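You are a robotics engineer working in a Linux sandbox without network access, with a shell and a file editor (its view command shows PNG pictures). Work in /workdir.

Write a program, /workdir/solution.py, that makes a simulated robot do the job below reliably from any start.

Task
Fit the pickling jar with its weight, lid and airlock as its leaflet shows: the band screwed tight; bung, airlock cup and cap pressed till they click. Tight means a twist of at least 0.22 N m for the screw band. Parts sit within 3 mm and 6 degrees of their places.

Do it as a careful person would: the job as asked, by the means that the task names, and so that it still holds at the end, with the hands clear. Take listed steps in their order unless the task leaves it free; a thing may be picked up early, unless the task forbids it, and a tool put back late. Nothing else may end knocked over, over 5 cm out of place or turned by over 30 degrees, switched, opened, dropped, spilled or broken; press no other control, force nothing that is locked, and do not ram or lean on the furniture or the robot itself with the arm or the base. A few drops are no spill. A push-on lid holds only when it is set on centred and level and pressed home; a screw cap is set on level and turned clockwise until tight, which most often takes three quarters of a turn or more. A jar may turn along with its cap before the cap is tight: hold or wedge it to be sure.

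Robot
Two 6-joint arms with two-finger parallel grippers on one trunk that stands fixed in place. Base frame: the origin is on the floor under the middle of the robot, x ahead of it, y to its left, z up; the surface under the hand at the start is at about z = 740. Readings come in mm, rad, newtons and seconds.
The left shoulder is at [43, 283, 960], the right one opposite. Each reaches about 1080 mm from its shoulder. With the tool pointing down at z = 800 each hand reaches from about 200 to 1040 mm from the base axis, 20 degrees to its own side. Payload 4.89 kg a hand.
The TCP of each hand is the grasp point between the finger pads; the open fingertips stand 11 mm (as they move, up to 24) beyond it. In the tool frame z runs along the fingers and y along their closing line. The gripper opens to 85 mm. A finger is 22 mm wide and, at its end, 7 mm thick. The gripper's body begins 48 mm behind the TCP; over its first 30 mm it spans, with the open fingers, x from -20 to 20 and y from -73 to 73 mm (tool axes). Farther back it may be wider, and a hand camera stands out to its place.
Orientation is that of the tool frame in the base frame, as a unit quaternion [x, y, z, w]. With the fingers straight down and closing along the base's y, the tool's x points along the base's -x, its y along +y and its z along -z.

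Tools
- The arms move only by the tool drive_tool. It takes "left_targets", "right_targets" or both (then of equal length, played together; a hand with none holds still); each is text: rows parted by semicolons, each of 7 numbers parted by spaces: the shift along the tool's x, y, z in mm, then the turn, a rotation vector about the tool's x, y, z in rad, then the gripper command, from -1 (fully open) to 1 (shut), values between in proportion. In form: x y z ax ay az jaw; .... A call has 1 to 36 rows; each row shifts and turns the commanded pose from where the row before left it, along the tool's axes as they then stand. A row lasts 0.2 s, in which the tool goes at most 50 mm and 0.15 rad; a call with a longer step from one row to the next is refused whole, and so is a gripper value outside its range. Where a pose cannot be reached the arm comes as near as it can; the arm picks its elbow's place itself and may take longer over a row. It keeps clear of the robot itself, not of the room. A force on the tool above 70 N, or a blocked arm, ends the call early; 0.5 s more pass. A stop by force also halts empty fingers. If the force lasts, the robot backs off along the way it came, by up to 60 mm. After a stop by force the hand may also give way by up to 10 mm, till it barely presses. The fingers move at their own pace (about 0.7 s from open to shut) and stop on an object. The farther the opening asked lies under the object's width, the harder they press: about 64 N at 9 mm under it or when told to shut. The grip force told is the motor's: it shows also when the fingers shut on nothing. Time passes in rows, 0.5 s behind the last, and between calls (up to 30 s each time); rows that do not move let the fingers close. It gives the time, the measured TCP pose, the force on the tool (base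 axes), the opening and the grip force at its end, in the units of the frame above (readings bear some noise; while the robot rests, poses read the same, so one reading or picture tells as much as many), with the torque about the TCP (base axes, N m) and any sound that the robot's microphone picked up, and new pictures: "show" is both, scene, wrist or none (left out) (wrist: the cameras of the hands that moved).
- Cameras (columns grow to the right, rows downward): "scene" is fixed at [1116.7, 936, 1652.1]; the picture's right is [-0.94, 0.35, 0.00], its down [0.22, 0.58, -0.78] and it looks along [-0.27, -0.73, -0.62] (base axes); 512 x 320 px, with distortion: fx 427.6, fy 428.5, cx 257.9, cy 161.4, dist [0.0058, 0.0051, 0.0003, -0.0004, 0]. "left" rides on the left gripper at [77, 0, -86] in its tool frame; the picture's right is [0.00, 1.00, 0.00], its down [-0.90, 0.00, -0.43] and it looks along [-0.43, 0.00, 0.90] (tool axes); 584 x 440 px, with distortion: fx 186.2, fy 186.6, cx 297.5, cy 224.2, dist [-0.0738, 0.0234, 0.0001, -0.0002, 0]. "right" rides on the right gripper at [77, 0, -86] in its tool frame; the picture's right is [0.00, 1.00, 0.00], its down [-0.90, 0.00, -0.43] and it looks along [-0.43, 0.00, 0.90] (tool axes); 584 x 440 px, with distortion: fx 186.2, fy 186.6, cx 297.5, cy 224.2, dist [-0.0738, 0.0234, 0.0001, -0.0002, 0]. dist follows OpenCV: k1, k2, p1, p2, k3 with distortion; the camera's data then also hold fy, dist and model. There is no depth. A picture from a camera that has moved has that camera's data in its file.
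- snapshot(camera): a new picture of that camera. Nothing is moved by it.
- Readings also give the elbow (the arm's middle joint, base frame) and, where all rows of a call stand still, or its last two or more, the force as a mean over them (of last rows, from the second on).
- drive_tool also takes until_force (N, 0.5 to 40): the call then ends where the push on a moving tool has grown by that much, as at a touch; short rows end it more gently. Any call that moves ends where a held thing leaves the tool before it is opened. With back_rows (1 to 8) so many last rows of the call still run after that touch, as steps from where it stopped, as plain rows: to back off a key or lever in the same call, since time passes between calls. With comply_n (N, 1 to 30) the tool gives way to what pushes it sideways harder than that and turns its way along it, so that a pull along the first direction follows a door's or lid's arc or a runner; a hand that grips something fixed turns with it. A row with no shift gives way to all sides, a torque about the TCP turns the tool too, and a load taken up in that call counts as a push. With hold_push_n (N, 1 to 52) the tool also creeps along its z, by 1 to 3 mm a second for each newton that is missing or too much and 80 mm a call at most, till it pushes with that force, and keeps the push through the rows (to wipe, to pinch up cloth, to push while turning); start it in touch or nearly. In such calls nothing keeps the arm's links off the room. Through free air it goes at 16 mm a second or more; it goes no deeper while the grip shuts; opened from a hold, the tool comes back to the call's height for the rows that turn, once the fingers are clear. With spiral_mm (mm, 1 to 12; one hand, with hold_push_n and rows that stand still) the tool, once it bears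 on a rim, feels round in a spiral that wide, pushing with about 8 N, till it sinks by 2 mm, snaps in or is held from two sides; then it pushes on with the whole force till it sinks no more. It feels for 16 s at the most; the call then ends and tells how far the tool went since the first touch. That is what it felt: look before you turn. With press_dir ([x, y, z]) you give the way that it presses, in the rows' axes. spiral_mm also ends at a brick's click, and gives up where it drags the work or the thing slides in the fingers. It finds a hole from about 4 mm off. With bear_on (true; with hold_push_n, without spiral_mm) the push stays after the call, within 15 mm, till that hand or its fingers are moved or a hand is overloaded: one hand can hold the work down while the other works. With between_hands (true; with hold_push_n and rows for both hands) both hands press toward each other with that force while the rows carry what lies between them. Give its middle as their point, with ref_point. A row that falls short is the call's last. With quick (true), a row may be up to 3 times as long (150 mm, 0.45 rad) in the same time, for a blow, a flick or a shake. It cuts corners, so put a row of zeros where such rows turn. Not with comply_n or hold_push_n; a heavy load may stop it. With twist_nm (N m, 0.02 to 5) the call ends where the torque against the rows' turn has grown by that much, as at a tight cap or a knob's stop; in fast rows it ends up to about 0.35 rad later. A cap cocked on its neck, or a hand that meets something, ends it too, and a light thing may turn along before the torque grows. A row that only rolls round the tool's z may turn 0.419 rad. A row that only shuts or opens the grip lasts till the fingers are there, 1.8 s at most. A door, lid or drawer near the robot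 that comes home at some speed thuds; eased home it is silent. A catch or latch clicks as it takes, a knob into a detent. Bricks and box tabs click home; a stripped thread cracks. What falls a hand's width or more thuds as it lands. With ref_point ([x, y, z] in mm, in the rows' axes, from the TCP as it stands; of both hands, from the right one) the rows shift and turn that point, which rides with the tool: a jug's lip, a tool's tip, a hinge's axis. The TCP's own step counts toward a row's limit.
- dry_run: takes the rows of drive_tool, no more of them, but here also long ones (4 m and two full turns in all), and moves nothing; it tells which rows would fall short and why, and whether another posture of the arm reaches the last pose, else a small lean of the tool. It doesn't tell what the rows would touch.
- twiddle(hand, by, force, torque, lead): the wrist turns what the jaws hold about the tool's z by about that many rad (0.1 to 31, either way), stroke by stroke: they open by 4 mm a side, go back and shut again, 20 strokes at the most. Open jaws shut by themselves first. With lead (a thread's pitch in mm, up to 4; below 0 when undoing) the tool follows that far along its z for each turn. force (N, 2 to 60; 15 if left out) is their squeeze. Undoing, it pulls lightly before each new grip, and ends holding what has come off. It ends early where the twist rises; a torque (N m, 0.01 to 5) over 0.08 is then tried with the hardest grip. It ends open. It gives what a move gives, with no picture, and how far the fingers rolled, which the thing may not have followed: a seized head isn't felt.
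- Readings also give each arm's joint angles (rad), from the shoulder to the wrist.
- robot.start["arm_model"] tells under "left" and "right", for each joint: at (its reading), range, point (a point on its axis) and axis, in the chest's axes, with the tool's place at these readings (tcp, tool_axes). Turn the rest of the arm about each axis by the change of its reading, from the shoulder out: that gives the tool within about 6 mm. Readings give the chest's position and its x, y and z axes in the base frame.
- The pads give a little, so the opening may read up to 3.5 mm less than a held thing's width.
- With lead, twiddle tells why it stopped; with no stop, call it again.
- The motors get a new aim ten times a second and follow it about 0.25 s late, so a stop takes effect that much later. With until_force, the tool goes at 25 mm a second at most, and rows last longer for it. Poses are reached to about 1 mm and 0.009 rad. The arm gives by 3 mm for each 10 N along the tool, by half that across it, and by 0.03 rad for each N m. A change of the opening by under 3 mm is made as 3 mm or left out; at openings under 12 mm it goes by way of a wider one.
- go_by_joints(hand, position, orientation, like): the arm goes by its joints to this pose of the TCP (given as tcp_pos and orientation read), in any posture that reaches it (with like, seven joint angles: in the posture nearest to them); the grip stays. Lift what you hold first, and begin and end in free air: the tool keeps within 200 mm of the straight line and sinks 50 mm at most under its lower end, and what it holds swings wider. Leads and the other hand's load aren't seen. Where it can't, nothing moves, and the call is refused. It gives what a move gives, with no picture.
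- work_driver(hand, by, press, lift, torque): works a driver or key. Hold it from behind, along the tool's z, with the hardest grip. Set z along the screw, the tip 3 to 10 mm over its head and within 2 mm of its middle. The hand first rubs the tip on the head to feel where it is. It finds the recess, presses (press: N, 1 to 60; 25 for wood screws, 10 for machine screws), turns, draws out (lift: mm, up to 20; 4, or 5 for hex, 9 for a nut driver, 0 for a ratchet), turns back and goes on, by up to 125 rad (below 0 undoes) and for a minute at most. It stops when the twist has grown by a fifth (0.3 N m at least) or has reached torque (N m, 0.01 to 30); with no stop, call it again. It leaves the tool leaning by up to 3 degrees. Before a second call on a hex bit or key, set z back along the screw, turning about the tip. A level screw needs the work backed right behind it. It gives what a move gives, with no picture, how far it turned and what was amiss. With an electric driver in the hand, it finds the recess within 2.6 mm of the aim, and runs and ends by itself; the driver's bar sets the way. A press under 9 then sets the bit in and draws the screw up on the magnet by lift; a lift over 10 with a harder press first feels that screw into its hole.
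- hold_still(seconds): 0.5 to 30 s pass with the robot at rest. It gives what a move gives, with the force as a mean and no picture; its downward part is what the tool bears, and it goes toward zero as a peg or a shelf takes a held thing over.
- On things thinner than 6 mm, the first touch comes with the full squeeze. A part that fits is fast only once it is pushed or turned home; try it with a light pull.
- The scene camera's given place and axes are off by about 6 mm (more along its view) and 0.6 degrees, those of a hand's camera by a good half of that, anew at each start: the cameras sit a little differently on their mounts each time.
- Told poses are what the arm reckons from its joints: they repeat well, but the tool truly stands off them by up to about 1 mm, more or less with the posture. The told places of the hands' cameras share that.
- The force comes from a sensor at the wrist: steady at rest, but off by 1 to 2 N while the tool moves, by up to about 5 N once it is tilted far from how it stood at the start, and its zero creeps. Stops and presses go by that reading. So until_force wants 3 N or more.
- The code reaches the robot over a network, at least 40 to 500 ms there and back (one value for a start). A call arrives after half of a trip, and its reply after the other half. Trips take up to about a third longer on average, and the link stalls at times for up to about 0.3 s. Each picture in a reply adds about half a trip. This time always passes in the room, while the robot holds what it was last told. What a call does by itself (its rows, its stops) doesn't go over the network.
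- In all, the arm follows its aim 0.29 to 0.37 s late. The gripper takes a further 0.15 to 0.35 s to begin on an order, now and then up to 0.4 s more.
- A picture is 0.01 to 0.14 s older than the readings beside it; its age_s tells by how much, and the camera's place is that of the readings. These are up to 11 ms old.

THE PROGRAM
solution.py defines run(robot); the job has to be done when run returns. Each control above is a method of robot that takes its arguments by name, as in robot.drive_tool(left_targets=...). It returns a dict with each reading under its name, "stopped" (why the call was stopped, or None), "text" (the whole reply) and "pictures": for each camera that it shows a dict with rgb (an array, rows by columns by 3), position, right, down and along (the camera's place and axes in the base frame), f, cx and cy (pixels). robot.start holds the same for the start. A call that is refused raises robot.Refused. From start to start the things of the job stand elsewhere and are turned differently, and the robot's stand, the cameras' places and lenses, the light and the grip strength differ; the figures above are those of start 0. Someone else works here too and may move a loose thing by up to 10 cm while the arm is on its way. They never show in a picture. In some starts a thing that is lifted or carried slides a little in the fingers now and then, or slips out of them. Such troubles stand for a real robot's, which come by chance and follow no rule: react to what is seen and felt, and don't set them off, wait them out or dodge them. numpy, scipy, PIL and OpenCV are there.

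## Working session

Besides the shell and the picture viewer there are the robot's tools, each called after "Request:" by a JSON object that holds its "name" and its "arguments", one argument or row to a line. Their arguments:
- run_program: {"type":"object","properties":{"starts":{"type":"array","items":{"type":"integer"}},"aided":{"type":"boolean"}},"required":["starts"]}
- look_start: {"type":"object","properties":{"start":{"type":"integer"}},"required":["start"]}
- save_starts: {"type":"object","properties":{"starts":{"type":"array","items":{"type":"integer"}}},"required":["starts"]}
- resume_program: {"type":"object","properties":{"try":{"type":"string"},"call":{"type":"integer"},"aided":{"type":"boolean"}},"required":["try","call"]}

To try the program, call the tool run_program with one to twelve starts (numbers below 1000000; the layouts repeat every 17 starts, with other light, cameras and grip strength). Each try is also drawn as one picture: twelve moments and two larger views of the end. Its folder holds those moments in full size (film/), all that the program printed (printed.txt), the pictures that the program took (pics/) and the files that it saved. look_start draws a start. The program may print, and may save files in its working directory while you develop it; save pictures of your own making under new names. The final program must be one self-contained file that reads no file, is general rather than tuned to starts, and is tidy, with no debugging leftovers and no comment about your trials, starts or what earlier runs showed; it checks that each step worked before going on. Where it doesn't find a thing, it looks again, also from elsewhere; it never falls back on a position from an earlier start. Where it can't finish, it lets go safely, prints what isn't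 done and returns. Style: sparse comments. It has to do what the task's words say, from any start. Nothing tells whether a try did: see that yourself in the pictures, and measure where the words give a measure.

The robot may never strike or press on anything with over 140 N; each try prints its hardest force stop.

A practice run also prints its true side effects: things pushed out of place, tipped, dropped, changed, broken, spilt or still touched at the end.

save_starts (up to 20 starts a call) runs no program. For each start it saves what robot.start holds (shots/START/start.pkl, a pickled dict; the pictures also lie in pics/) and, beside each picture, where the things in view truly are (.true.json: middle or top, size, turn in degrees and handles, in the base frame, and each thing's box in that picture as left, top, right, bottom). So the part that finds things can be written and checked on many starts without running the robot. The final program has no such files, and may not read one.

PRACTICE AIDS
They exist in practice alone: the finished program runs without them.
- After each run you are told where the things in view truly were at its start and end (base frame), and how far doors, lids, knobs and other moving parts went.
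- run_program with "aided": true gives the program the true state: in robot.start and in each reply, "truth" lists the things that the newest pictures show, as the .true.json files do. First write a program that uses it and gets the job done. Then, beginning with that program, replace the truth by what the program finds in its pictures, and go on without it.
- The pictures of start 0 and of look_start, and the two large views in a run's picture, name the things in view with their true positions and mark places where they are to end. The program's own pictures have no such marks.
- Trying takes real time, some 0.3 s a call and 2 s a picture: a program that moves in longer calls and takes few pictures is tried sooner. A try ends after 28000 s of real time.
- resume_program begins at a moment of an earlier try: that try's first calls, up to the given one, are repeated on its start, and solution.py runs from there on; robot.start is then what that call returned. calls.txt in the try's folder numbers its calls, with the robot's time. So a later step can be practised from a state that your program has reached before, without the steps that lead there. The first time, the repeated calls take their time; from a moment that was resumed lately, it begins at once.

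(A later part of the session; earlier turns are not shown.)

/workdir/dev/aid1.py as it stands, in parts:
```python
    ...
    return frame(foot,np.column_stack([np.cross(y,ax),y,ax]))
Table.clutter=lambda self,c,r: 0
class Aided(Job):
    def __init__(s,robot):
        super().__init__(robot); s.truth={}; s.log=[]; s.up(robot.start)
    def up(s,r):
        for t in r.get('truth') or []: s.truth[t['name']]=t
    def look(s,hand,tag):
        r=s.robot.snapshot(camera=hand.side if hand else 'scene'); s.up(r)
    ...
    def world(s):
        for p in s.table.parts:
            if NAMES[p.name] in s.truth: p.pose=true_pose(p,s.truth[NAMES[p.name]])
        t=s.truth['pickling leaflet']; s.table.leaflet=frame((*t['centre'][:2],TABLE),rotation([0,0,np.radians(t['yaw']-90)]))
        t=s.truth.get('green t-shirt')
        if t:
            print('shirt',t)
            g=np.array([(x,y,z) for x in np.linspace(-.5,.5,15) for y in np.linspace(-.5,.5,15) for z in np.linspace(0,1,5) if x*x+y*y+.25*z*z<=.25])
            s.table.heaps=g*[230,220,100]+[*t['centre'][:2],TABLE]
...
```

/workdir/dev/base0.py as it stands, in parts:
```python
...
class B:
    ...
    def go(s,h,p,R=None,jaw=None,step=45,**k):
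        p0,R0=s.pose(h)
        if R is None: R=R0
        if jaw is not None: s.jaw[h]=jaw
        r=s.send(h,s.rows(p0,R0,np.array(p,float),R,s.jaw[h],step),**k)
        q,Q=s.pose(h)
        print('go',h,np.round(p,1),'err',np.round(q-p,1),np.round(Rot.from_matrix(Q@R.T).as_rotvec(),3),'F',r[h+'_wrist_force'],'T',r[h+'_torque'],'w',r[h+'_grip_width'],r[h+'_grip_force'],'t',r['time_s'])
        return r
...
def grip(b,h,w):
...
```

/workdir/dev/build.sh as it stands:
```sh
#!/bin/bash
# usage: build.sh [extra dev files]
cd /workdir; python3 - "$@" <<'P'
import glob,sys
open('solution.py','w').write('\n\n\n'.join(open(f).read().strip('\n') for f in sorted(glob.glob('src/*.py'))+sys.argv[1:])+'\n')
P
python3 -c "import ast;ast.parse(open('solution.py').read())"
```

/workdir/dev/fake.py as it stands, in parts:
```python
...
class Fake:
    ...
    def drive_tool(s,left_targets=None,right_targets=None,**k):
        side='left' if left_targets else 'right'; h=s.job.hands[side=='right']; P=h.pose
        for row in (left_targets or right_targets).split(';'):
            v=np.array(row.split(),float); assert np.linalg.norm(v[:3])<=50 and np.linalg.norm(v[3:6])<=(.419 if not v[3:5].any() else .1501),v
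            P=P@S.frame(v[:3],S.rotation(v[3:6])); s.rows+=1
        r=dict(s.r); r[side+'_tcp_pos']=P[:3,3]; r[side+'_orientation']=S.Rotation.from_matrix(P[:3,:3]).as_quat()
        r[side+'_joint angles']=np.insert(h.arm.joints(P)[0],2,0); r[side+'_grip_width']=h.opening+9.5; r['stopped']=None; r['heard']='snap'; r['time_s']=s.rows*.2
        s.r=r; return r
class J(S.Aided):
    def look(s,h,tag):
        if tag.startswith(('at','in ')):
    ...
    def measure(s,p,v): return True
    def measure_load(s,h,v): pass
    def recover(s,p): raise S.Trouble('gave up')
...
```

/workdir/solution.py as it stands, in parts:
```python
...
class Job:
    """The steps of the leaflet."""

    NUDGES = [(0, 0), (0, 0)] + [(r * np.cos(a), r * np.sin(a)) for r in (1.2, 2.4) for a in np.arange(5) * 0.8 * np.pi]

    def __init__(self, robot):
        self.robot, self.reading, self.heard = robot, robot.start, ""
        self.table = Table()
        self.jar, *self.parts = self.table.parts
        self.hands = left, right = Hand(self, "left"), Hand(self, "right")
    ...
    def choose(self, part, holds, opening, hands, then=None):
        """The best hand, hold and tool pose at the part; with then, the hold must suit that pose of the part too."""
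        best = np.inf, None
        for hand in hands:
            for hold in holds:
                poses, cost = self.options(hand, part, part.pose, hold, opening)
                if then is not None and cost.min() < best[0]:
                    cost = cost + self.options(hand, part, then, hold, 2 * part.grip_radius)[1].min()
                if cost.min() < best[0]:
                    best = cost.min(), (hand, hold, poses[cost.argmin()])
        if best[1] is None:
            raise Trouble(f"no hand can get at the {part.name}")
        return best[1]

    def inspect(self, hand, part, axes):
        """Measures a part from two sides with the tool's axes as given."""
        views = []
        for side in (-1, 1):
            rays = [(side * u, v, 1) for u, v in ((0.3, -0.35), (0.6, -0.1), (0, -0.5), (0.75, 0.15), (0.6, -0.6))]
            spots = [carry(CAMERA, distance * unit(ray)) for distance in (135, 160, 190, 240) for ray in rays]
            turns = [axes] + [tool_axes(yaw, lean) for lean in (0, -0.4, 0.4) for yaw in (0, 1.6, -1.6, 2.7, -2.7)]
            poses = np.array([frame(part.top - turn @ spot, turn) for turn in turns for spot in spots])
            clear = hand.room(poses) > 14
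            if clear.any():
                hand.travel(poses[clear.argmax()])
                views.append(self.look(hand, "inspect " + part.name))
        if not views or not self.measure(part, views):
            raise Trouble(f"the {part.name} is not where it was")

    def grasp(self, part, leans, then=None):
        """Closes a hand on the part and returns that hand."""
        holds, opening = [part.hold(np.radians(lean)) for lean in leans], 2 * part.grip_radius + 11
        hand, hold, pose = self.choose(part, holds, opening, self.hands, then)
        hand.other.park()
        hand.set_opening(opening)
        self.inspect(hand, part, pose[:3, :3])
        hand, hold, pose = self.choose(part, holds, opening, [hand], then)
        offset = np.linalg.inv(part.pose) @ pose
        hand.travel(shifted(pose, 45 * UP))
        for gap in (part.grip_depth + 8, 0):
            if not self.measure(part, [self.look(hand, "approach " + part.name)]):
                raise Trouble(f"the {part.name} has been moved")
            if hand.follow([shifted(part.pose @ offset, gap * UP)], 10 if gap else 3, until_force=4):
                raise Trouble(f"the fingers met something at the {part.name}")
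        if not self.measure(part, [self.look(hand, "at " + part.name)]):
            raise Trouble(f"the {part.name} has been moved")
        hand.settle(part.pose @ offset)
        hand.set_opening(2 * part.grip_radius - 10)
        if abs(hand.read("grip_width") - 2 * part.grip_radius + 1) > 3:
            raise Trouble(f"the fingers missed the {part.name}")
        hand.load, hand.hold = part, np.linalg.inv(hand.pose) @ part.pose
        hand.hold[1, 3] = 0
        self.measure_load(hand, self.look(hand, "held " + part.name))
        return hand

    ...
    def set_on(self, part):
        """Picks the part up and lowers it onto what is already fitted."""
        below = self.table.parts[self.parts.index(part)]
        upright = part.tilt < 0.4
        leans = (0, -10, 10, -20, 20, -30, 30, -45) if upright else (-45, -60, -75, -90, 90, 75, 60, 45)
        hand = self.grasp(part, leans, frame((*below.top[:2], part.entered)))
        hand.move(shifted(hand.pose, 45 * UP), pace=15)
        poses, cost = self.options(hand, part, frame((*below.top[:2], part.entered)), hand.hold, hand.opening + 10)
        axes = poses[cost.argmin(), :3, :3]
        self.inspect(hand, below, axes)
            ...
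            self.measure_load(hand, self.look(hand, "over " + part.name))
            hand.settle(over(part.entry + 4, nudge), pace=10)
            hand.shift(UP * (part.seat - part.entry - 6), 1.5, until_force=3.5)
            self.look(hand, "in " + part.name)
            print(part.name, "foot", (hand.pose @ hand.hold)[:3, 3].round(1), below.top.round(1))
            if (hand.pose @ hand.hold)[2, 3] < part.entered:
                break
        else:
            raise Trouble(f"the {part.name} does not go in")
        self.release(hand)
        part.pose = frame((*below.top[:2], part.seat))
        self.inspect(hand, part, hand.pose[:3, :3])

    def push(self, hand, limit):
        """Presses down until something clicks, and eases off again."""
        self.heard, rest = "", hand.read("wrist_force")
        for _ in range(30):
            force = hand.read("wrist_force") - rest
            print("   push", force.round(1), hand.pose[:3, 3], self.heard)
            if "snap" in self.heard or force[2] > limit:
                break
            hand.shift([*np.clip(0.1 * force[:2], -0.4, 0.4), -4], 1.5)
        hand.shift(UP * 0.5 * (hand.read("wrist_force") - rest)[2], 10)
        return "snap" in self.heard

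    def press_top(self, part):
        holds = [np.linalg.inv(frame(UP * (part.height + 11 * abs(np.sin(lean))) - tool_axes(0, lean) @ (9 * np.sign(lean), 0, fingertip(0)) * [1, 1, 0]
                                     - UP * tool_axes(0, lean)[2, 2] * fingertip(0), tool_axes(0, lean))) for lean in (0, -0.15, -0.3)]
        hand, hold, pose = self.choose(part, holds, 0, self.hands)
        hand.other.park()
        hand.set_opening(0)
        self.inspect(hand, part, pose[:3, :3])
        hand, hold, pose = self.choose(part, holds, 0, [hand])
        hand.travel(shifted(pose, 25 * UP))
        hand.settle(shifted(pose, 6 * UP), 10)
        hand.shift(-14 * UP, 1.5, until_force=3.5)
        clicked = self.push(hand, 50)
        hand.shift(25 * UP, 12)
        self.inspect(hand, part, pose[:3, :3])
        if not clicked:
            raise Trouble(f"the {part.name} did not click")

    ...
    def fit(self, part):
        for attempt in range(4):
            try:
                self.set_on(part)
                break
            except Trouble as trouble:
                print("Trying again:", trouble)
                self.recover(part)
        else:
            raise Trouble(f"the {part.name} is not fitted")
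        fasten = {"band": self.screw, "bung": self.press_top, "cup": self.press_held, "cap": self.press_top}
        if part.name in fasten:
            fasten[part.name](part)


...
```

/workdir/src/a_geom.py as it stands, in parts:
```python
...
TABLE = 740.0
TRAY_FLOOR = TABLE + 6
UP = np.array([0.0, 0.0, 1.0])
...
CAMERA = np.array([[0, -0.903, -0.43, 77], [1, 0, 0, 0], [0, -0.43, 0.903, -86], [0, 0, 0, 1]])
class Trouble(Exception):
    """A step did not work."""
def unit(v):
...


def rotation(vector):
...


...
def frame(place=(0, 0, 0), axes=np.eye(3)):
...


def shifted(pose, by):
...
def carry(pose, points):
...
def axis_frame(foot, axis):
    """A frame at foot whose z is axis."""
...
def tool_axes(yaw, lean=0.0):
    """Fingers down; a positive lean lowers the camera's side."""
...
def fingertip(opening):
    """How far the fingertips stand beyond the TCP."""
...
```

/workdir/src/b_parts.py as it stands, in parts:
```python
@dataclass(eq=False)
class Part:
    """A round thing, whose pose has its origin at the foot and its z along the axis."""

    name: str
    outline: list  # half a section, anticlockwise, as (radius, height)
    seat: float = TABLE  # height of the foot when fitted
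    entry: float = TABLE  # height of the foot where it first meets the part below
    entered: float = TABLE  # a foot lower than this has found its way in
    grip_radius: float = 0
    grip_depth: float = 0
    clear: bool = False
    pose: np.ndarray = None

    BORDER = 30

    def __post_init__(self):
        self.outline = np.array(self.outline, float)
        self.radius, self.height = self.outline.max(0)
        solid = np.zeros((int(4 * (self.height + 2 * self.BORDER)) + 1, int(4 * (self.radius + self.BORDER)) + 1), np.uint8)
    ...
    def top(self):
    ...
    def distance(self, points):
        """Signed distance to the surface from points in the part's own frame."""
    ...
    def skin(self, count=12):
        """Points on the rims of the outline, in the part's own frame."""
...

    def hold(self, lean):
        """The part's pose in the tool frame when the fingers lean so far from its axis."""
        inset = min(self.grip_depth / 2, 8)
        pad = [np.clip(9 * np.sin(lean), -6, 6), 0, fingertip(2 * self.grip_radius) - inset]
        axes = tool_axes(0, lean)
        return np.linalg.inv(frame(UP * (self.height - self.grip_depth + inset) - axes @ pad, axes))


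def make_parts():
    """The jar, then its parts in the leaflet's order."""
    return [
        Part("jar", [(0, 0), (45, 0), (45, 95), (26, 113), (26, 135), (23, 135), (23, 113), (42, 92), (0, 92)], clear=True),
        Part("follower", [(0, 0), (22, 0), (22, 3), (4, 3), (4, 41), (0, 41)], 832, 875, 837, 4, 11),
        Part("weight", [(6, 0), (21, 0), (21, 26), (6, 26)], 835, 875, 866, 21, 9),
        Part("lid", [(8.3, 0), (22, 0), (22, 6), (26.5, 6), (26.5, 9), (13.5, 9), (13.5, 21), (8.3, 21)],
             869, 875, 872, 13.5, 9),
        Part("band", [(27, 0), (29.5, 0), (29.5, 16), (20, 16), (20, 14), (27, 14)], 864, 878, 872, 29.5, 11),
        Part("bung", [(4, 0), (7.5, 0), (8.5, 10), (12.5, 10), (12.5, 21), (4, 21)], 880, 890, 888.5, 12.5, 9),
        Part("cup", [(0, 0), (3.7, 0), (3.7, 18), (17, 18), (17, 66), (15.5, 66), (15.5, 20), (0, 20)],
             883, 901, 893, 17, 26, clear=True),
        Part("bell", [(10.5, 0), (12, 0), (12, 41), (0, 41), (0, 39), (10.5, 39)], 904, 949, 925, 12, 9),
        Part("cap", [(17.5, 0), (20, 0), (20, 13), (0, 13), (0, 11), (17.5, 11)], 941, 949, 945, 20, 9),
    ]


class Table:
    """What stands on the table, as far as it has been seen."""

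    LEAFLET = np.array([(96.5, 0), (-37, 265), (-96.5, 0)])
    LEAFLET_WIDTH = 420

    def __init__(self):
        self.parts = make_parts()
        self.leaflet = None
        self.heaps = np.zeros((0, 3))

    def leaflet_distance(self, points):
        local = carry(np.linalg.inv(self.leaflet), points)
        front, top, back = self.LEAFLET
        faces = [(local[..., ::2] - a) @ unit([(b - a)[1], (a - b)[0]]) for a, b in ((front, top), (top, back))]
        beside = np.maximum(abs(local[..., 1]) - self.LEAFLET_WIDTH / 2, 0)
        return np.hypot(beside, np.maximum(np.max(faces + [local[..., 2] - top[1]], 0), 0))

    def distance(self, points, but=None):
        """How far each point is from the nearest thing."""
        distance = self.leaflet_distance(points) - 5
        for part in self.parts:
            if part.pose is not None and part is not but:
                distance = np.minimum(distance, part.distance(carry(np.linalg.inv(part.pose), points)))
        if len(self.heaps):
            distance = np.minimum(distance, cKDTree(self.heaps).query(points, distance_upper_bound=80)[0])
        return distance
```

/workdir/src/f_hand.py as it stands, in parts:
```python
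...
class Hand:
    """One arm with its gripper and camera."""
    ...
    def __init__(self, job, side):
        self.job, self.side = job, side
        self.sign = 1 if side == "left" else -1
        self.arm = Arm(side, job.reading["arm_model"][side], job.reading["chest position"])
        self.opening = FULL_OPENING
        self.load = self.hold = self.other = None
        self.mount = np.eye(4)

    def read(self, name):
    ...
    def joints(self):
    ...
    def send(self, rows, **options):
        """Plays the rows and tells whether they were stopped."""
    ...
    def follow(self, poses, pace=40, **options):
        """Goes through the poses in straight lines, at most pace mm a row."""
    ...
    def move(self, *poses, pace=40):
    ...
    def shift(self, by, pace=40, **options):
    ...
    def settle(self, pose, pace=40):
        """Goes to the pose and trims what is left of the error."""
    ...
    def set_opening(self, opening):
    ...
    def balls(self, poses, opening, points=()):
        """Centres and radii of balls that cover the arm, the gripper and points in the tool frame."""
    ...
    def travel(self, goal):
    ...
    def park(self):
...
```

View /workdir/v/m1.png

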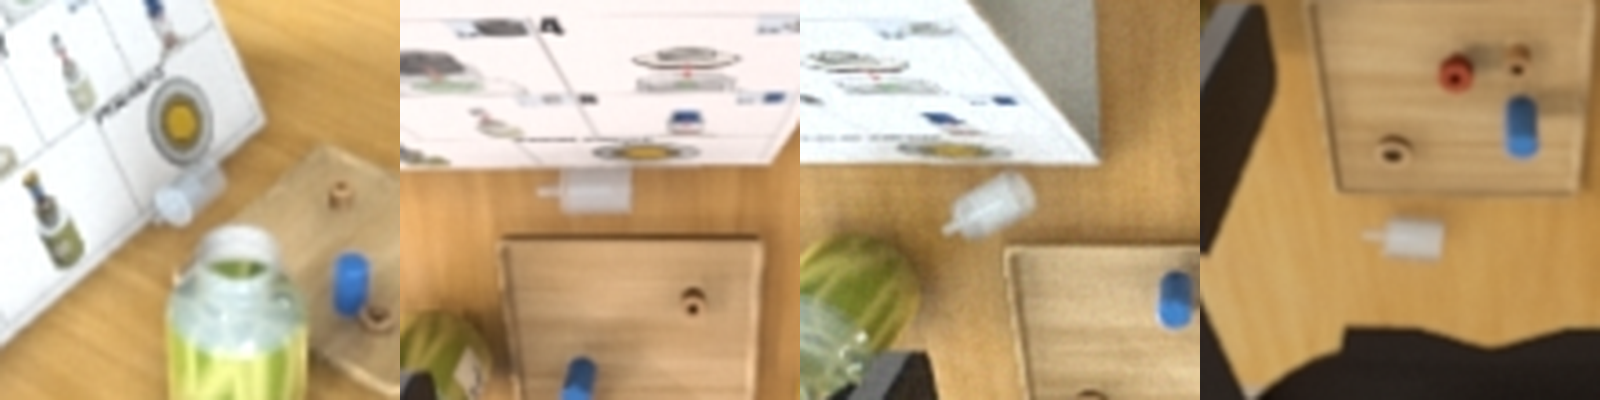

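```bash
cd /workdir && python3 - <<'E'
s=open('src/b_parts.py').read()
s='''@dataclass
class Grip:
    """Fingers this far apart, whose tips reach inset past the point of a part's axis at height."""

    width: float
    height: float
    inset: float

    def hold(self, degrees):
        """The part's pose in the tool frame when the fingers lean so far from its axis."""
        lean = np.radians(degrees)
        pad = [np.clip(9 * np.sin(lean), -6, 6) * (abs(degrees) < 50), 0, fingertip(self.width) - self.inset]
        axes = tool_axes(0, lean)
        return np.linalg.inv(frame(UP * self.height - axes @ pad, axes))


'''+s
s=s.replace('''    grip_radius: float = 0
    grip_depth: float = 0
''','''    grip: Grip = None
''')
s=s[:s.index('\n    def hold(self, lean)')]+'''

def make_parts():
    """The jar, then its parts in the leaflet's order."""
    return [
        Part("jar", [(0, 0), (45, 0), (45, 95), (26, 113), (26, 135), (23, 135), (23, 113), (42, 92), (0, 92)], clear=True),
        Part("follower", [(0, 0), (22, 0), (22, 3), (4, 3), (4, 41), (0, 41)], 832, 875, 837, Grip(8, 35.5, 5.5)),
        Part("weight", [(6, 0), (21, 0), (21, 26), (6, 26)], 835, 875, 866, Grip(42, 21.5, 4.5)),
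        Part("lid", [(8.3, 0), (22, 0), (22, 6), (26.5, 6), (26.5, 9), (13.5, 9), (13.5, 21), (8.3, 21)],
             869, 875, 872, Grip(27, 16.5, 4.5)),
        Part("band", [(27, 0), (29.5, 0), (29.5, 16), (20, 16), (20, 14), (27, 14)], 864, 878, 872, Grip(59, 10.5, 5.5)),
        Part("bung", [(4, 0), (7.5, 0), (8.5, 10), (12.5, 10), (12.5, 21), (4, 21)], 880, 890, 888.5, Grip(25, 16.5, 4.5)),
        Part("cup", [(0, 0), (3.7, 0), (3.7, 18), (17, 18), (17, 66), (15.5, 66), (15.5, 20), (0, 20)],
             883, 901, 893, Grip(34, 48, 8), clear=True),
        Part("bell", [(10.5, 0), (12, 0), (12, 41), (0, 41), (0, 39), (10.5, 39)], 904, 949, 925, Grip(24, 36.5, 4.5)),
        Part("cap", [(17.5, 0), (20, 0), (20, 13), (0, 13), (0, 11), (17.5, 11)], 941, 949, 945, Grip(40, 8.5, 4.5)),
    ]


'''+s[s.index('class Table:'):]
s+='''
    def bare_spot(self, part):
        """A clear and even place on the table, not far from the jar."""
        spots = np.array([(x, y, TABLE) for x in range(620, 861, 10) for y in range(-300, 301, 10)], float)
        room = np.min([self.distance(spots + z * UP, part) for z in (15, 70)], 0)
        cost = np.maximum(95 - room, 0) + 0.05 * np.linalg.norm(spots - self.parts[0].pose[:3, 3], axis=1)
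        cost += self.unevenness(spots, 45) + 0.03 * np.linalg.norm(spots - part.middle, axis=1)
        return spots[cost.argmin()]
'''
open('src/b_parts.py','w').write(s)
s=open('src/f_hand.py').read()
s=s.replace("self.load = self.hold = self.other = None","self.load = self.grip = self.hold = self.other = None")
open('src/f_hand.py','w').write(s)
E
cat > src/g_job.py <<'E'
class Cramped(Trouble):
    """No hand can get at a part."""


class Job:
    """The steps of the leaflet."""

    STANDING = (0, -10, 10, -20, 20, -30, 30, -40)
    LYING = (-45, -60, -75, -90, 90, 75, 60, 45)
    NUDGES = [(0, 0), (0, 0)] + [(r * np.cos(a), r * np.sin(a)) for r in (1.2, 2.4) for a in np.arange(5) * 0.8 * np.pi]

    def __init__(self, robot):
        self.robot, self.reading, self.heard = robot, robot.start, ""
        self.table = Table()
        self.jar, *self.parts = self.table.parts
        self.hands = left, right = Hand(self, "left"), Hand(self, "right")
        left.other, right.other = right, left

    def options(self, hand, part, at, hold, width):
        """Tool poses all round a part that rests at a pose, and what each costs."""
        poses = at @ np.array([frame(axes=rotation(UP * turn)) for turn in np.arange(36) * np.pi / 18]) @ np.linalg.inv(hold)
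        rise = max(part.entry + 22 - at[2, 3], 30) if at[2, 3] > TABLE + 80 else 45
        centres, radii = hand.balls(np.array([shifted(poses, share * rise * UP) for share in (0, 0.4, 1)]), width + 11)
        room = (self.table.distance(centres, part) - radii).min(-1)
        floor = min(carry(at, part.skin())[:, 2].min(), TRAY_FLOOR)
        height = (centres[0, ..., 2] - np.where(radii[0] > 10, radii[0] + 24, radii[0])).min(-1) - floor
        q = hand.arm.joints(poses)[0]
        lean = np.arccos(np.clip(-poses[:, 2, 2], -1, 1))
        cost = 2 * np.maximum(10 - room.min(0), 0) + 0.5 * np.maximum(25 - room[-1], 0) + self.table.clutter(centres[0], radii[0])
        cost += 10 * lean * (1 + lean) + 6 * np.maximum(-poses[:, 2, 0], 0) + 25 * abs(poses[:, 2, 1])
        cost += np.linalg.norm(q - hand.joints, axis=1) + 20 * np.maximum(abs(q[:, 4] - np.pi / 2) - 0.8, 0)
        return poses, np.where((room.min(0) > 0) & (height > 1), cost, np.inf)

    def choose(self, part, grip, leans, hands, then=None):
        """The best hand and its pose at the part; with then, the hold must suit that pose of the part too."""
        least, best = np.inf, None
        for hand in hands:
            for hold in map(grip.hold, leans):
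                poses, cost = self.options(hand, part, part.pose, hold, grip.width)
                if then is not None and cost.min() < least:
                    cost = cost + self.options(hand, part, then, hold, grip.width - 6)[1].min()
                if cost.min() < least:
                    least, best = cost.min(), (hand, poses[cost.argmin()])
        if best is None:
            raise Cramped(f"no hand can get at the {part.name}")
        return best

    def inspect(self, hand, part, axes):
        """Measures a part from two sides, if possible with the tool's axes as given."""
        views = []
        for side in (-1, 1):
            rays = [(side * u, v, 1) for u, v in ((0.3, -0.35), (0.6, -0.1), (0, -0.5), (0.75, 0.15), (0.6, -0.6))]
            spots = [carry(CAMERA, distance * unit(ray)) for distance in (135, 160, 190, 240) for ray in rays]
            turns = [axes] + [tool_axes(yaw, lean) for lean in (0, -0.4, 0.4) for yaw in (0, 1.6, -1.6, 2.7, -2.7)]
            poses = np.array([frame(part.top - turn @ spot, turn) for turn in turns for spot in spots])
            clear = hand.room(poses) > 14
            if clear.any():
                hand.travel(poses[clear.argmax()])
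                views.append(self.look(hand, "inspect " + part.name))
        if not views or not self.measure(part, views):
            raise Trouble(f"the {part.name} is not where it was")

    def reach_for(self, part, grip, leans, opening, then=None):
        """Brings the best hand over the part; returns it and its pose at the part, in the part's frame."""
        hand, pose = self.choose(part, grip, leans, self.hands, then)
        hand.other.park()
        hand.set_opening(opening)
        self.inspect(hand, part, pose[:3, :3])
        pose = self.choose(part, grip, leans, [hand], then)[1]
        hand.travel(shifted(pose, 30 * UP if pose[2, 3] > TABLE + 80 else 45 * UP))
        return hand, np.linalg.inv(part.pose) @ pose

    def grasp(self, part, grip, leans, then=None):
        """Closes a hand on the part and returns that hand."""
        hand, offset = self.reach_for(part, grip, leans, grip.width + 11, then)
        above = carry(part.pose, part.skin())[:, 2].max() - carry(part.pose, UP * grip.height)[2] + grip.inset + 4
        for gap, pace in ((above, 10), (0, 2.5)):
            if not self.measure(part, [self.look(hand, "approach " + part.name)]):
                raise Trouble(f"the {part.name} has been moved")
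            if hand.follow([shifted(part.pose @ offset, gap * UP)], pace, until_force=4):
                raise Trouble(f"the fingers met something at the {part.name}")
        if not self.measure(part, [self.look(hand, "at " + part.name)]):
            raise Trouble(f"the {part.name} has been moved")
        hand.settle(part.pose @ offset)
        hand.set_opening(grip.width - 10)
        if abs(hand.read("grip_width") - grip.width + 1) > 3:
            raise Trouble(f"the fingers missed the {part.name}")
        hand.load, hand.grip, hand.hold = part, grip, np.linalg.inv(hand.pose) @ part.pose
        hand.hold[1, 3] = 0
        self.measure_load(hand, self.look(hand, "held " + part.name))
        return hand

    def release(self, hand):
        part, hand.load = hand.load, None
        part.pose = hand.pose @ hand.hold
        hand.set_opening(hand.grip.width + (5 if part.name == "follower" else 9))
        hand.move(shifted(hand.pose, UP * (part.height - hand.grip.height + 28)), pace=12)

    def set_down(self, hand, goal):
        """Lowers the load until it rests on the table or a tray."""
        poses, cost = self.options(hand, hand.load, goal, hand.hold, hand.grip.width)
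        pose = poses[cost.argmin()]
        hand.travel(shifted(pose, 45 * UP))
        hand.move(shifted(pose, 12 * UP), pace=10)
        hand.shift(-18 * UP, 1.5, until_force=3.5)
        self.release(hand)

    def lay_clear(self, cup):
        """Takes a lying cup by its stem and lays it where the fingers fit round its body."""
        spot = self.table.bare_spot(cup)
        axis = np.array([0, 1 if spot[1] > self.jar.top[1] else -1, 0])
        goal = axis_frame(spot + cup.radius * UP - axis * cup.height / 2, axis)
        hand = self.grasp(cup, Grip(7.4, 4, 5), (-90, 90), goal)
        hand.move(shifted(hand.pose, 45 * UP), pace=15)
        self.set_down(hand, goal)

    def set_on(self, part):
        """Picks the part up and lowers it onto what is already fitted."""
        below = self.table.parts[self.parts.index(part)]
        seat = frame((*below.top[:2], part.entered))
        try:
            hand = self.grasp(part, part.grip, self.STANDING if part.tilt < 0.4 else self.LYING, seat)
        except Cramped:
            if part.name != "cup":
                raise
            self.lay_clear(part)
            hand = self.grasp(part, part.grip, self.LYING, seat)
        hand.move(shifted(hand.pose, 45 * UP), pace=15)
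        poses, cost = self.options(hand, part, seat, hand.hold, part.grip.width - 6)
        axes = poses[cost.argmin(), :3, :3]
        self.inspect(hand, below, axes)
        spin = axes @ hand.hold[:3, :3]

        def over(height, nudge=(0, 0)):
            return frame((*(below.top[:2] + nudge), height), spin) @ np.linalg.inv(hand.hold)

        hand.travel(over(part.entry + 22))
        for nudge in self.NUDGES:
            hand.move(over(part.entry + 8, nudge), pace=10)
            self.measure_load(hand, self.look(hand, "over " + part.name))
            hand.settle(over(part.entry + 4, nudge), pace=10)
            hand.shift(UP * (part.seat - part.entry - 6), 1.5, until_force=3.5)
            self.look(hand, "in " + part.name)
            print(part.name, "foot", (hand.pose @ hand.hold)[:3, 3].round(1), below.top.round(1))
            if (hand.pose @ hand.hold)[2, 3] < part.entered:
                break
        else:
            raise Trouble(f"the {part.name} does not go in")
        self.release(hand)
        part.pose = frame((*below.top[:2], part.seat))
        self.inspect(hand, part, hand.pose[:3, :3])

    def push(self, hand, limit):
        """Presses down until something clicks, and eases off again."""
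        self.heard, rest = "", hand.read("wrist_force")
        for _ in range(30):
            force = hand.read("wrist_force") - rest
            print("   push", force.round(1), hand.pose[:3, 3], self.heard)
            if "snap" in self.heard or force[2] > limit:
                break
            hand.shift([*np.clip(0.1 * force[:2], -0.4, 0.4), -4], 1.5)
        hand.shift(UP * 0.5 * (hand.read("wrist_force") - rest)[2], 10)
        return "snap" in self.heard

    def press_top(self, part):
        hand, offset = self.reach_for(part, Grip(0, part.height + 1, 0), (0, -10, 10, -20, 20), 0)
        hand.settle(shifted(part.pose @ offset, 6 * UP), 10)
        hand.shift(-16 * UP, 1.5, until_force=3.5)
        clicked = self.push(hand, 50)
        hand.shift(25 * UP, 12)
        self.inspect(hand, part, hand.pose[:3, :3])
        if not clicked:
            raise Trouble(f"the {part.name} did not click")

    def press_held(self, part):
        hand = self.grasp(part, part.grip, (0, -10, 10, -20, 20))
        clicked = self.push(hand, 55)
        self.release(hand)
        self.inspect(hand, part, hand.pose[:3, :3])
        if not clicked:
            raise Trouble(f"the {part.name} did not click")

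    def screw(self, band):
        hand = self.grasp(band, band.grip, (0,))
        for _ in range(6):
            left = 2.85 - hand.arm.inward * hand.joints[5]
            count = int(left / 0.15)
            stopped = count > 0 and hand.send([(0, 0, 0.15 * 4 / 2 / np.pi, 0, 0, 0.15)] * count, twist_nm=0.1)
            print("   turned", left, hand.joints[5], stopped, hand.read("wrist_force"), hand.read("torque"), hand.pose[:3, 3])
            if stopped:
                break
            hand.load = None
            hand.set_opening(band.grip.width + 10)
            hand.send([(0, 0, 0, 0, 0, -(2.8 + hand.arm.inward * hand.joints[5]) / 15)] * 15)
            hand.set_opening(band.grip.width - 10)
            hand.load = band
        self.release(hand)
        self.inspect(hand, band, hand.pose[:3, :3])

    def fit(self, part):
        for attempt in range(4):
            try:
                self.set_on(part)
                break
            except Trouble as trouble:
                print("Trying again:", trouble)
                self.recover(part)
        else:
            raise Trouble(f"the {part.name} is not fitted")
        fasten = {"band": self.screw, "bung": self.press_top, "cup": self.press_held, "cap": self.press_top}
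        if part.name in fasten:
            fasten[part.name](part)
E
python3 - <<'E'
s=open('/workdir/dev/aid1.py').read()
s=s.replace("Table.clutter=lambda self,c,r: 0","""Table.clutter=lambda self,c,r: 0
def _uneven(self,spots,r):
    c=np.zeros(len(spots))
    for t in self.trays:
        d=abs(spots[:,:2]-t).max(1); c+=100*(abs(d-100)<r)
    return c+100*(abs(spots[:,:2]-self.trays[1]).max(1)<100)
Table.unevenness=_uneven""")
s=s.replace("        t=s.truth.get('green t-shirt')","        s.table.trays=[np.array(s.truth[n]['centre'][:2]) for n in ('jar lid tray','airlock tray')]\n        t=s.truth.get('green t-shirt')")
open('/workdir/dev/aid1.py','w').write(s)
E
dev/build.sh dev/aid1.py && python3 dev/fake.py q 4 9 12 1 7 8
```

```text
4 rows 1576 cpu 6.0 []
   at cup left roll -10 lean 15 heading 87 [0.22 1.39 0.3  1.84 1.85 1.69]
   in cup left roll -0 lean -75 heading 60 [0.09 1.13 0.59 0.72 0.5  0.51]
9 rows 1800 cpu 8.5 []
   at follower right roll 0 lean 10 heading -10 [0.26 1.04 0.92 2.12 1.64 0.43]
   in follower right roll 0 lean 10 heading 20 [0.46 1.17 0.46 1.8  1.59 0.11]
   at weight right roll 0 lean -10 heading 20 [ 0.04  0.87  1.23  1.94  1.62 -0.3 ]
   in weight right roll 0 lean -10 heading -170 [ 0.47  1.19  0.45  1.8   1.62 -2.85]
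   at band right roll 0 lean -10 heading 40 [ 0.18  1.    1.01  1.86  1.66 -0.51]
   in band right roll 0 lean -10 heading -180 [ 0.48  1.21  0.36  1.73  1.65 -2.67]
   at cup right roll -0 lean -45 heading -90 [0.01 0.97 1.37 2.35 0.79 1.58]
   in cup right roll -0 lean 45 heading -30 [0.63 1.12 0.63 2.13 2.27 1.01]
12 rows 1543 cpu 5.7 []
   at cup left roll -0 lean -45 heading 90 [0.11 1.11 1.08 2.3  0.79 1.72]
   in cup left roll 0 lean 45 heading 50 [0.68 0.85 1.04 1.92 2.36 1.54]
1 rows 1519 cpu 6.1 []
   at cup left roll 0 lean 30 heading 147 [0.23 1.06 0.86 1.43 1.74 2.84]
   in cup left roll 0 lean -60 heading 110 [0.25 0.69 1.75 3.21 0.77 2.5 ]Traceback (most recent call last):
  File "/workdir/dev/fake.py", line 31, in <module>
    j.survey(); j.calibrate()
    ~~~~~~~~^^
  File "/workdir/solution.py", line 684, in survey
    s.world()
    ~~~~~~~^^
  File "/workdir/solution.py", line 672, in world
    s.table.trays=[np.array(s.truth[n]['centre'][:2]) for n in ('jar lid tray','airlock tray')]
                            ~~~~~~~^^^
KeyError: 'jar lid tray'
```

```bash
cd /workdir && sed -i "s/np.array(s.truth\[n\]\['centre'\]\[:2\]) for n in/np.array(s.truth.get(n,{'centre':[0,0]})['centre'][:2]) for n in/" dev/aid1.py && dev/build.sh dev/aid1.py && python3 dev/fake.py q 7 8 11 | grep -v heading
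```

```text
7 rows 1660 cpu 4.8 []
8 rows 1506 cpu 5.8 []
11 rows 1550 cpu 8.7 []
```

Request:
{"name": "run_program", "arguments": {
  "starts": [102,103,111],
  "aided": true
}}

```text
start 102: the program ran to its end; ended at 164 s after 104 calls; force stops 0; side effects: none; picture: runs/013_start102/film.png
truly, at the start (base frame, mm): pickling jar middle [833.0, -32.0, 807.0], turned 142.0 degrees; pickle follower middle [839.0, -184.0, 766.0], turned -67.0 degrees; stone weight middle [732.0, -358.0, 753.0], turned 22.0 degrees; pickling lid middle [757.0, -179.0, 756.0], turned 157.0 degrees; airlock bell middle [828.0, 128.0, 766.0], turned -126.0 degrees; screw band middle [867.0, -277.0, 754.0], turned 0.0 degrees; rubber bung middle [905.0, 110.0, 756.0], turned 129.0 degrees; airlock cup middle [745.0, 214.0, 763.0], turned -10.0 degrees; airlock cap middle [991.0, 229.0, 746.0], turned -130.0 degrees; pickling leaflet middle [585.0, 43.0, 873.0], turned 96.0 degrees; airlock tray middle [820.0, 170.0, 751.0], turned 90.0 degrees
truly, at the end (base frame, mm): pickling jar middle [833.0, -32.0, 807.0], turned 142.0 degrees; pickle follower middle [840.0, -191.0, 766.0], turned -65.0 degrees; stone weight middle [732.0, -358.0, 753.0], turned 22.0 degrees; pickling lid middle [757.0, -179.0, 756.0], turned 157.0 degrees; airlock bell middle [828.0, 128.0, 766.0], turned -126.0 degrees; screw band middle [867.0, -277.0, 754.0], turned 0.0 degrees; rubber bung middle [905.0, 110.0, 756.0], turned 129.0 degrees; airlock cup middle [745.0, 214.0, 763.0], turned -10.0 degrees; airlock cap middle [991.0, 229.0, 746.0], turned -130.0 degrees; jar lid tray middle [820.0, -230.0, 746.0], turned 90.0 degrees; green t-shirt middle [741.0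, -512.0, 772.0], its own corners (two of the hem, then the upper outer ends) [[745.0, -591.0, 741.0], [737.0, -519.0, 741.0], [839.0, -463.0, 741.0], [664.0, -567.0, 741.0]], the middle of its top edge [763.0, -428.0, 745.0], 21% lying open; pickling leaflet middle [585.0, 43.0, 873.0], turned 96.0 degrees; airlock tray middle [820.0, 170.0, 751.0], turned 90.0 degrees
 right [ 903.4 -222.1  909.8] w 19.3/0 ([840.0, -190.0, 766.0], 0, [746.0, 787.0])
shirt {'name': 'green t-shirt', 'centre': [741.0, -512.0, 772.0], 'corners': [[785.0, -413.0, 742.0], [641.0, -583.0, 743.0], [690.0, -613.0, 744.0], [858.0, -465.0, 748.0]], 'top_z': 851.0, 'own_corners': [[745.0, -591.0, 741.0], [737.0, -519.0, 741.0], [839.0, -463.0, 741.0], [664.0, -567.0, 741.0]], 'lies_open': 0.21, 'neck': [763.0, -428.0, 745.0]}
 38  135.9 inspect follower   right [ 903.4 -152.6  830.4] w 19.3/0 ([840.0, -190.0, 766.0], 0, [746.0, 787.0])
 39  138.2 inspect follower   right [ 903.5 -227.3  830. ] w 19.3/0 ([840.0, -190.0, 766.0], 0, [746.0, 787.0])
 40  140.8 approach follower  right [ 839.8 -190.1  845.8] w 19.3/0 ([840.0, -190.0, 766.0], 0, [746.0, 787.0])
 41  143.6 approach follower  right [ 840.2 -189.9  815.4] w 19.3/0 ([840.0, -190.0, 766.0], 0, [746.0, 787.0])
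 42  146.6 at follower        right [ 839.8 -189.9  801.2] w 19.3/0 ([840.0, -190.0, 766.0], 0, [746.0, 787.0])
Trying again: the fingers missed the follower
 43  152.1 scene follower     None None None ([840.0, -191.0, 806.0], 0, [786.0, 827.0])
 44  152.1 search follower    right [ 839.8 -189.7  840. ] w 10.1/58 ([840.0, -191.0, 806.0], 0, [786.0, 827.0])
shirt {'name': 'green t-shirt', 'centre': [741.0, -512.0, 772.0], 'corners': [[785.0, -413.0, 742.0], [641.0, -583.0, 743.0], [690.0, -613.0, 744.0], [858.0, -465.0, 748.0]], 'top_z': 851.0, 'own_corners': [[745.0, -591.0, 741.0], [737.0, -519.0, 741.0], [839.0, -463.0, 741.0], [664.0, -567.0, 741.0]], 'lies_open': 0.21, 'neck': [763.0, -428.0, 745.0]}
 45  157.5 inspect follower   right [ 902.6 -154.   870.2] w 19.3/0 ([840.0, -191.0, 766.0], 0, [746.0, 787.0])
 46  159.8 inspect follower   right [ 903.3 -227.7  870.7] w 19.3/0 ([840.0, -191.0, 766.0], 0, [746.0, 787.0])
   CHANGED follower [  0.   0. -40.]
Trying again: the follower is not where it was
 47  162.4 scene follower     None None None ([840.0, -191.0, 766.0], 0, [746.0, 787.0])
 48  162.4 search follower    right [ 903.5 -227.4  910.8] w 19.3/0 ([840.0, -191.0, 766.0], 0, [746.0, 787.0])
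shirt {'name': 'green t-shirt', 'centre': [741.0, -512.0, 772.0], 'corners': [[785.0, -413.0, 742.0], [641.0, -583.0, 743.0], [690.0, -613.0, 744.0], [858.0, -465.0, 748.0]], 'top_z': 851.0, 'own_corners': [[745.0, -591.0, 741.0], [737.0, -519.0, 741.0], [839.0, -463.0, 741.0], [664.0, -567.0, 741.0]], 'lies_open': 0.21, 'neck': [763.0, -428.0, 745.0]}
TROUBLE the follower is not fitted

start 103: the program ran to its end; ended at 348 s after 269 calls; force stops 0; side effects: none; picture: runs/013_start103/film.png
truly, at the start (base frame, mm): pickling jar middle [682.0, -64.0, 807.0], turned -108.0 degrees; pickle follower middle [788.0, -213.0, 766.0], turned -56.0 degrees; stone weight middle [677.0, -352.0, 759.0], turned -142.0 degrees; pickling lid middle [673.0, -233.0, 756.0], turned 90.0 degrees; airlock bell middle [641.0, 76.0, 766.0], turned -152.0 degrees; screw band middle [767.0, -327.0, 754.0], turned 0.0 degrees; rubber bung middle [706.0, 97.0, 756.0], turned 132.0 degrees; airlock cup middle [715.0, 183.0, 763.0], turned 57.0 degrees; airlock cap middle [869.0, 173.0, 746.0], turned 13.0 degrees; pickling leaflet middle [475.0, -79.0, 873.0], turned 94.0 degrees; airlock tray middle [720.0, 120.0, 751.0], turned 90.0 degrees; jar lid tray middle [720.0, -280.0, 746.0], turned 90.0 degrees
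truly, at the end (base frame, mm): pickling jar middle [680.0, -65.0, 807.0], turned -117.0 degrees; pickle follower middle [678.0, -65.0, 852.0], turned -56.0 degrees; stone weight middle [678.0, -67.0, 849.0], turned -123.0 degrees; pickling lid middle [679.0, -65.0, 879.0], turned 90.0 degrees; airlock bell middle [641.0, 76.0, 766.0], turned -152.0 degrees; screw band middle [680.0, -65.0, 872.0], turned -81.0 degrees; rubber bung middle [705.0, 97.0, 756.0], turned 117.0 degrees; airlock cup middle [715.0, 183.0, 763.0], turned -32.0 degrees; airlock cap middle [869.0, 173.0, 746.0], turned 13.0 degrees; airlock tray middle [720.0, 120.0, 751.0], turned 90.0 degrees; pickling leaflet middle [475.0, -79.0, 873.0], turned 94.0 degrees; jar lid tray middle [720.0, -280.0, 746.0], turned 90.0 degrees
[705.0, 97.0, 756.0], 0, [746.0, 767.0])
 93  322.0 search bung        right [636.1  72.3 888.7] w 35.7/0 ([705.0, 97.0, 756.0], 0, [746.0, 767.0])
shirt {'name': 'green t-shirt', 'centre': [641.0, -562.0, 772.0], 'corners': [[685.0, -463.0, 742.0], [541.0, -633.0, 743.0], [590.0, -663.0, 744.0], [758.0, -515.0, 748.0]], 'top_z': 851.0, 'own_corners': [[645.0, -641.0, 741.0], [637.0, -569.0, 741.0], [739.0, -513.0, 741.0], [564.0, -617.0, 741.0]], 'lies_open': 0.21, 'neck': [663.0, -478.0, 745.0]}
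 94  325.4 inspect bung       right [692.8  25.6 809.6] w 35.7/0 ([705.0, 97.0, 756.0], 0, [746.0, 767.0])
 95  327.5 inspect bung       right [633.2  78.8 834.1] w 35.7/0 ([705.0, 97.0, 756.0], 0, [746.0, 767.0])
 96  329.4 approach bung      right [704.5  96.2 827. ] w 35.7/0 ([705.0, 97.0, 756.0], 0, [746.0, 767.0])
 97  331.8 approach bung      right [705.4  97.1 795.1] w 35.7/0 ([705.0, 97.0, 756.0], 0, [746.0, 767.0])
 98  334.1 at bung            right [704.9  96.6 782.2] w 35.7/0 ([705.0, 97.0, 756.0], 0, [746.0, 767.0])
Trying again: the fingers missed the bung
 99  339.3 scene bung         None None None ([705.0, 97.0, 796.0], 0, [785.0, 806.0])
100  339.3 search bung        right [705.4  97.3 821.7] w 17.5/14 ([705.0, 97.0, 796.0], 0, [785.0, 806.0])
shirt {'name': 'green t-shirt', 'centre': [641.0, -562.0, 772.0], 'corners': [[685.0, -463.0, 742.0], [541.0, -633.0, 743.0], [590.0, -663.0, 744.0], [758.0, -515.0, 748.0]], 'top_z': 851.0, 'own_corners': [[645.0, -641.0, 741.0], [637.0, -569.0, 741.0], [739.0, -513.0, 741.0], [564.0, -617.0, 741.0]], 'lies_open': 0.21, 'neck': [663.0, -478.0, 745.0]}
101  343.4 inspect bung       right [692.   25.2 849.7] w 36.5/0 ([705.0, 97.0, 756.0], 0, [746.0, 767.0])
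102  345.2 inspect bung       right [636.1  71.8 848.8] w 36.5/0 ([705.0, 97.0, 756.0], 0, [746.0, 767.0])
   CHANGED bung [  0.   0. -39.]
Trying again: the bung is not where it was
103  347.2 scene bung         None None None ([705.0, 97.0, 756.0], 0, [746.0, 767.0])
104  347.2 search bung        right [636.2  71.7 888.9] w 36.5/0 ([705.0, 97.0, 756.0], 0, [746.0, 767.0])
shirt {'name': 'green t-shirt', 'centre': [641.0, -562.0, 772.0], 'corners': [[685.0, -463.0, 742.0], [541.0, -633.0, 743.0], [590.0, -663.0, 744.0], [758.0, -515.0, 748.0]], 'top_z': 851.0, 'own_corners': [[645.0, -641.0, 741.0], [637.0, -569.0, 741.0], [739.0, -513.0, 741.0], [564.0, -617.0, 741.0]], 'lies_open': 0.21, 'neck': [663.0, -478.0, 745.0]}
TROUBLE the bung is not fitted

start 111: the program ran to its end; ended at 510 s after 352 calls; force stops 0; side effects: pj bung is still touched; picture: runs/013_start111/film.png
truly, at the start (base frame, mm): pickling jar middle [830.0, 107.0, 807.0], turned 180.0 degrees; pickle follower middle [867.0, -83.0, 766.0], turned 90.0 degrees; stone weight middle [774.0, -271.0, 753.0], turned -136.0 degrees; pickling lid middle [773.0, -83.0, 756.0], turned 90.0 degrees; airlock bell middle [841.0, 227.0, 766.0], turned -108.0 degrees; screw band middle [800.0, -168.0, 754.0], turned -55.0 degrees; rubber bung middle [907.0, 252.0, 756.0], turned -80.0 degrees; airlock cup middle [679.0, 240.0, 757.0], turned -179.0 degrees; airlock cap middle [865.0, 429.0, 746.0], turned 35.0 degrees; pickling leaflet middle [570.0, 159.0, 873.0], turned 91.0 degrees; green t-shirt middle [741.0, -412.0, 772.0], its own corners (two of the hem, then the upper outer ends) [[745.0, -491.0, 741.0], [737.0, -419.0, 741.0], [839.0, -363.0, 741.0], [664.0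, -467.0, 741.0]], the middle of its top edge [763.0, -328.0, 745.0], 21% lying open; jar lid tray middle [820.0, -130.0, 746.0], turned 90.0 degrees
truly, at the end (base frame, mm): pickling jar middle [829.0, 108.0, 807.0], turned 161.0 degrees; pickle follower middle [831.0, 109.0, 852.0], turned 105.0 degrees; stone weight middle [832.0, 110.0, 849.0], turned 0.0 degrees; pickling lid middle [829.0, 108.0, 879.0], turned 94.0 degrees; airlock bell middle [841.0, 228.0, 766.0], turned -109.0 degrees; screw band middle [829.0, 108.0, 872.0], turned -31.0 degrees; rubber bung middle [905.0, 234.0, 796.0], turned -2.0 degrees; airlock cup middle [679.0, 240.0, 757.0], turned -179.0 degrees; airlock cap middle [865.0, 429.0, 746.0], turned 35.0 degrees; airlock tray middle [821.0, 272.0, 751.0], turned 89.0 degrees; pickling leaflet middle [570.0, 159.0, 873.0], turned 91.0 degrees; jar lid tray middle [820.0, -130.0, 746.0], turned 90.0 degrees; green t-shirt middle [741.0, -412.0, 772.0], its own corners (two of the hem, then the upper outer ends) [[745.0, -491.0, 741.0], [737.0, -419.0, 741.0], [839.0, -363.0, 741.0], [664.0, -467.0, 741.0]], the middle of its top edge [763.0, -328.0, 745.0], 21% lying open
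.0], 0, [785.0, 806.0])
117  464.9 search bung        left [907.1 252.  821.7] w 17.2/13 ([907.0, 252.0, 796.0], 0, [785.0, 806.0])
shirt {'name': 'green t-shirt', 'centre': [741.0, -412.0, 772.0], 'corners': [[785.0, -313.0, 742.0], [641.0, -483.0, 743.0], [690.0, -513.0, 744.0], [858.0, -365.0, 748.0]], 'top_z': 851.0, 'own_corners': [[745.0, -491.0, 741.0], [737.0, -419.0, 741.0], [839.0, -363.0, 741.0], [664.0, -467.0, 741.0]], 'lies_open': 0.21, 'neck': [763.0, -328.0, 745.0]}
118  469.4 inspect bung       left [881.9 183.1 849.4] w 36.1/0 ([905.0, 234.0, 758.0], 90, [741.0, 775.0])
119  472.0 inspect bung       left [836.  238.6 848.7] w 36.1/0 ([905.0, 234.0, 758.0], 90, [741.0, 775.0])
   CHANGED bung [ -1.8  -7.5 -27. ]
Trying again: the bung is not where it was
120  474.4 scene bung         None None None ([905.0, 234.0, 758.0], 90, [741.0, 775.0])
121  474.4 search bung        left [835.7 238.9 889.5] w 36.1/0 ([905.0, 234.0, 758.0], 90, [741.0, 775.0])
shirt {'name': 'green t-shirt', 'centre': [741.0, -412.0, 772.0], 'corners': [[785.0, -313.0, 742.0], [641.0, -483.0, 743.0], [690.0, -513.0, 744.0], [858.0, -365.0, 748.0]], 'top_z': 851.0, 'own_corners': [[745.0, -491.0, 741.0], [737.0, -419.0, 741.0], [839.0, -363.0, 741.0], [664.0, -467.0, 741.0]], 'lies_open': 0.21, 'neck': [763.0, -328.0, 745.0]}
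122  481.9 inspect bung       left [934.6 306.3 801.3] w 36.1/0 ([905.0, 234.0, 758.0], 90, [741.0, 775.0])
123  487.8 inspect bung       left [781.3 190.9 861.2] w 36.1/0 ([905.0, 234.0, 758.0], 90, [741.0, 775.0])
124  496.6 approach bung      left [903.6 223.3 820.7] w 36.1/0 ([905.0, 234.0, 758.0], 90, [741.0, 775.0])
125  498.7 approach bung      left [905.1 222.9 798.9] w 36.1/0 ([905.0, 234.0, 758.0], 90, [741.0, 775.0])
126  501.7 at bung            left [905.4 222.9 776.2] w 36.1/0 ([905.0, 234.0, 758.0], 90, [741.0, 775.0])
Trying again: the fingers missed the bung
127  509.4 scene bung         None None None ([905.0, 234.0, 796.0], 90, [780.0, 813.0])
128  509.4 search bung        left [905.1 223.1 816. ] w 17.7/13 ([905.0, 234.0, 796.0], 90, [779.0, 813.0])
shirt {'name': 'green t-shirt', 'centre': [741.0, -412.0, 772.0], 'corners': [[785.0, -313.0, 742.0], [641.0, -483.0, 743.0], [690.0, -513.0, 744.0], [858.0, -365.0, 748.0]], 'top_z': 851.0, 'own_corners': [[745.0, -491.0, 741.0], [737.0, -419.0, 741.0], [839.0, -363.0, 741.0], [664.0, -467.0, 741.0]], 'lies_open': 0.21, 'neck': [763.0, -328.0, 745.0]}
TROUBLE the bung is not fitted
```

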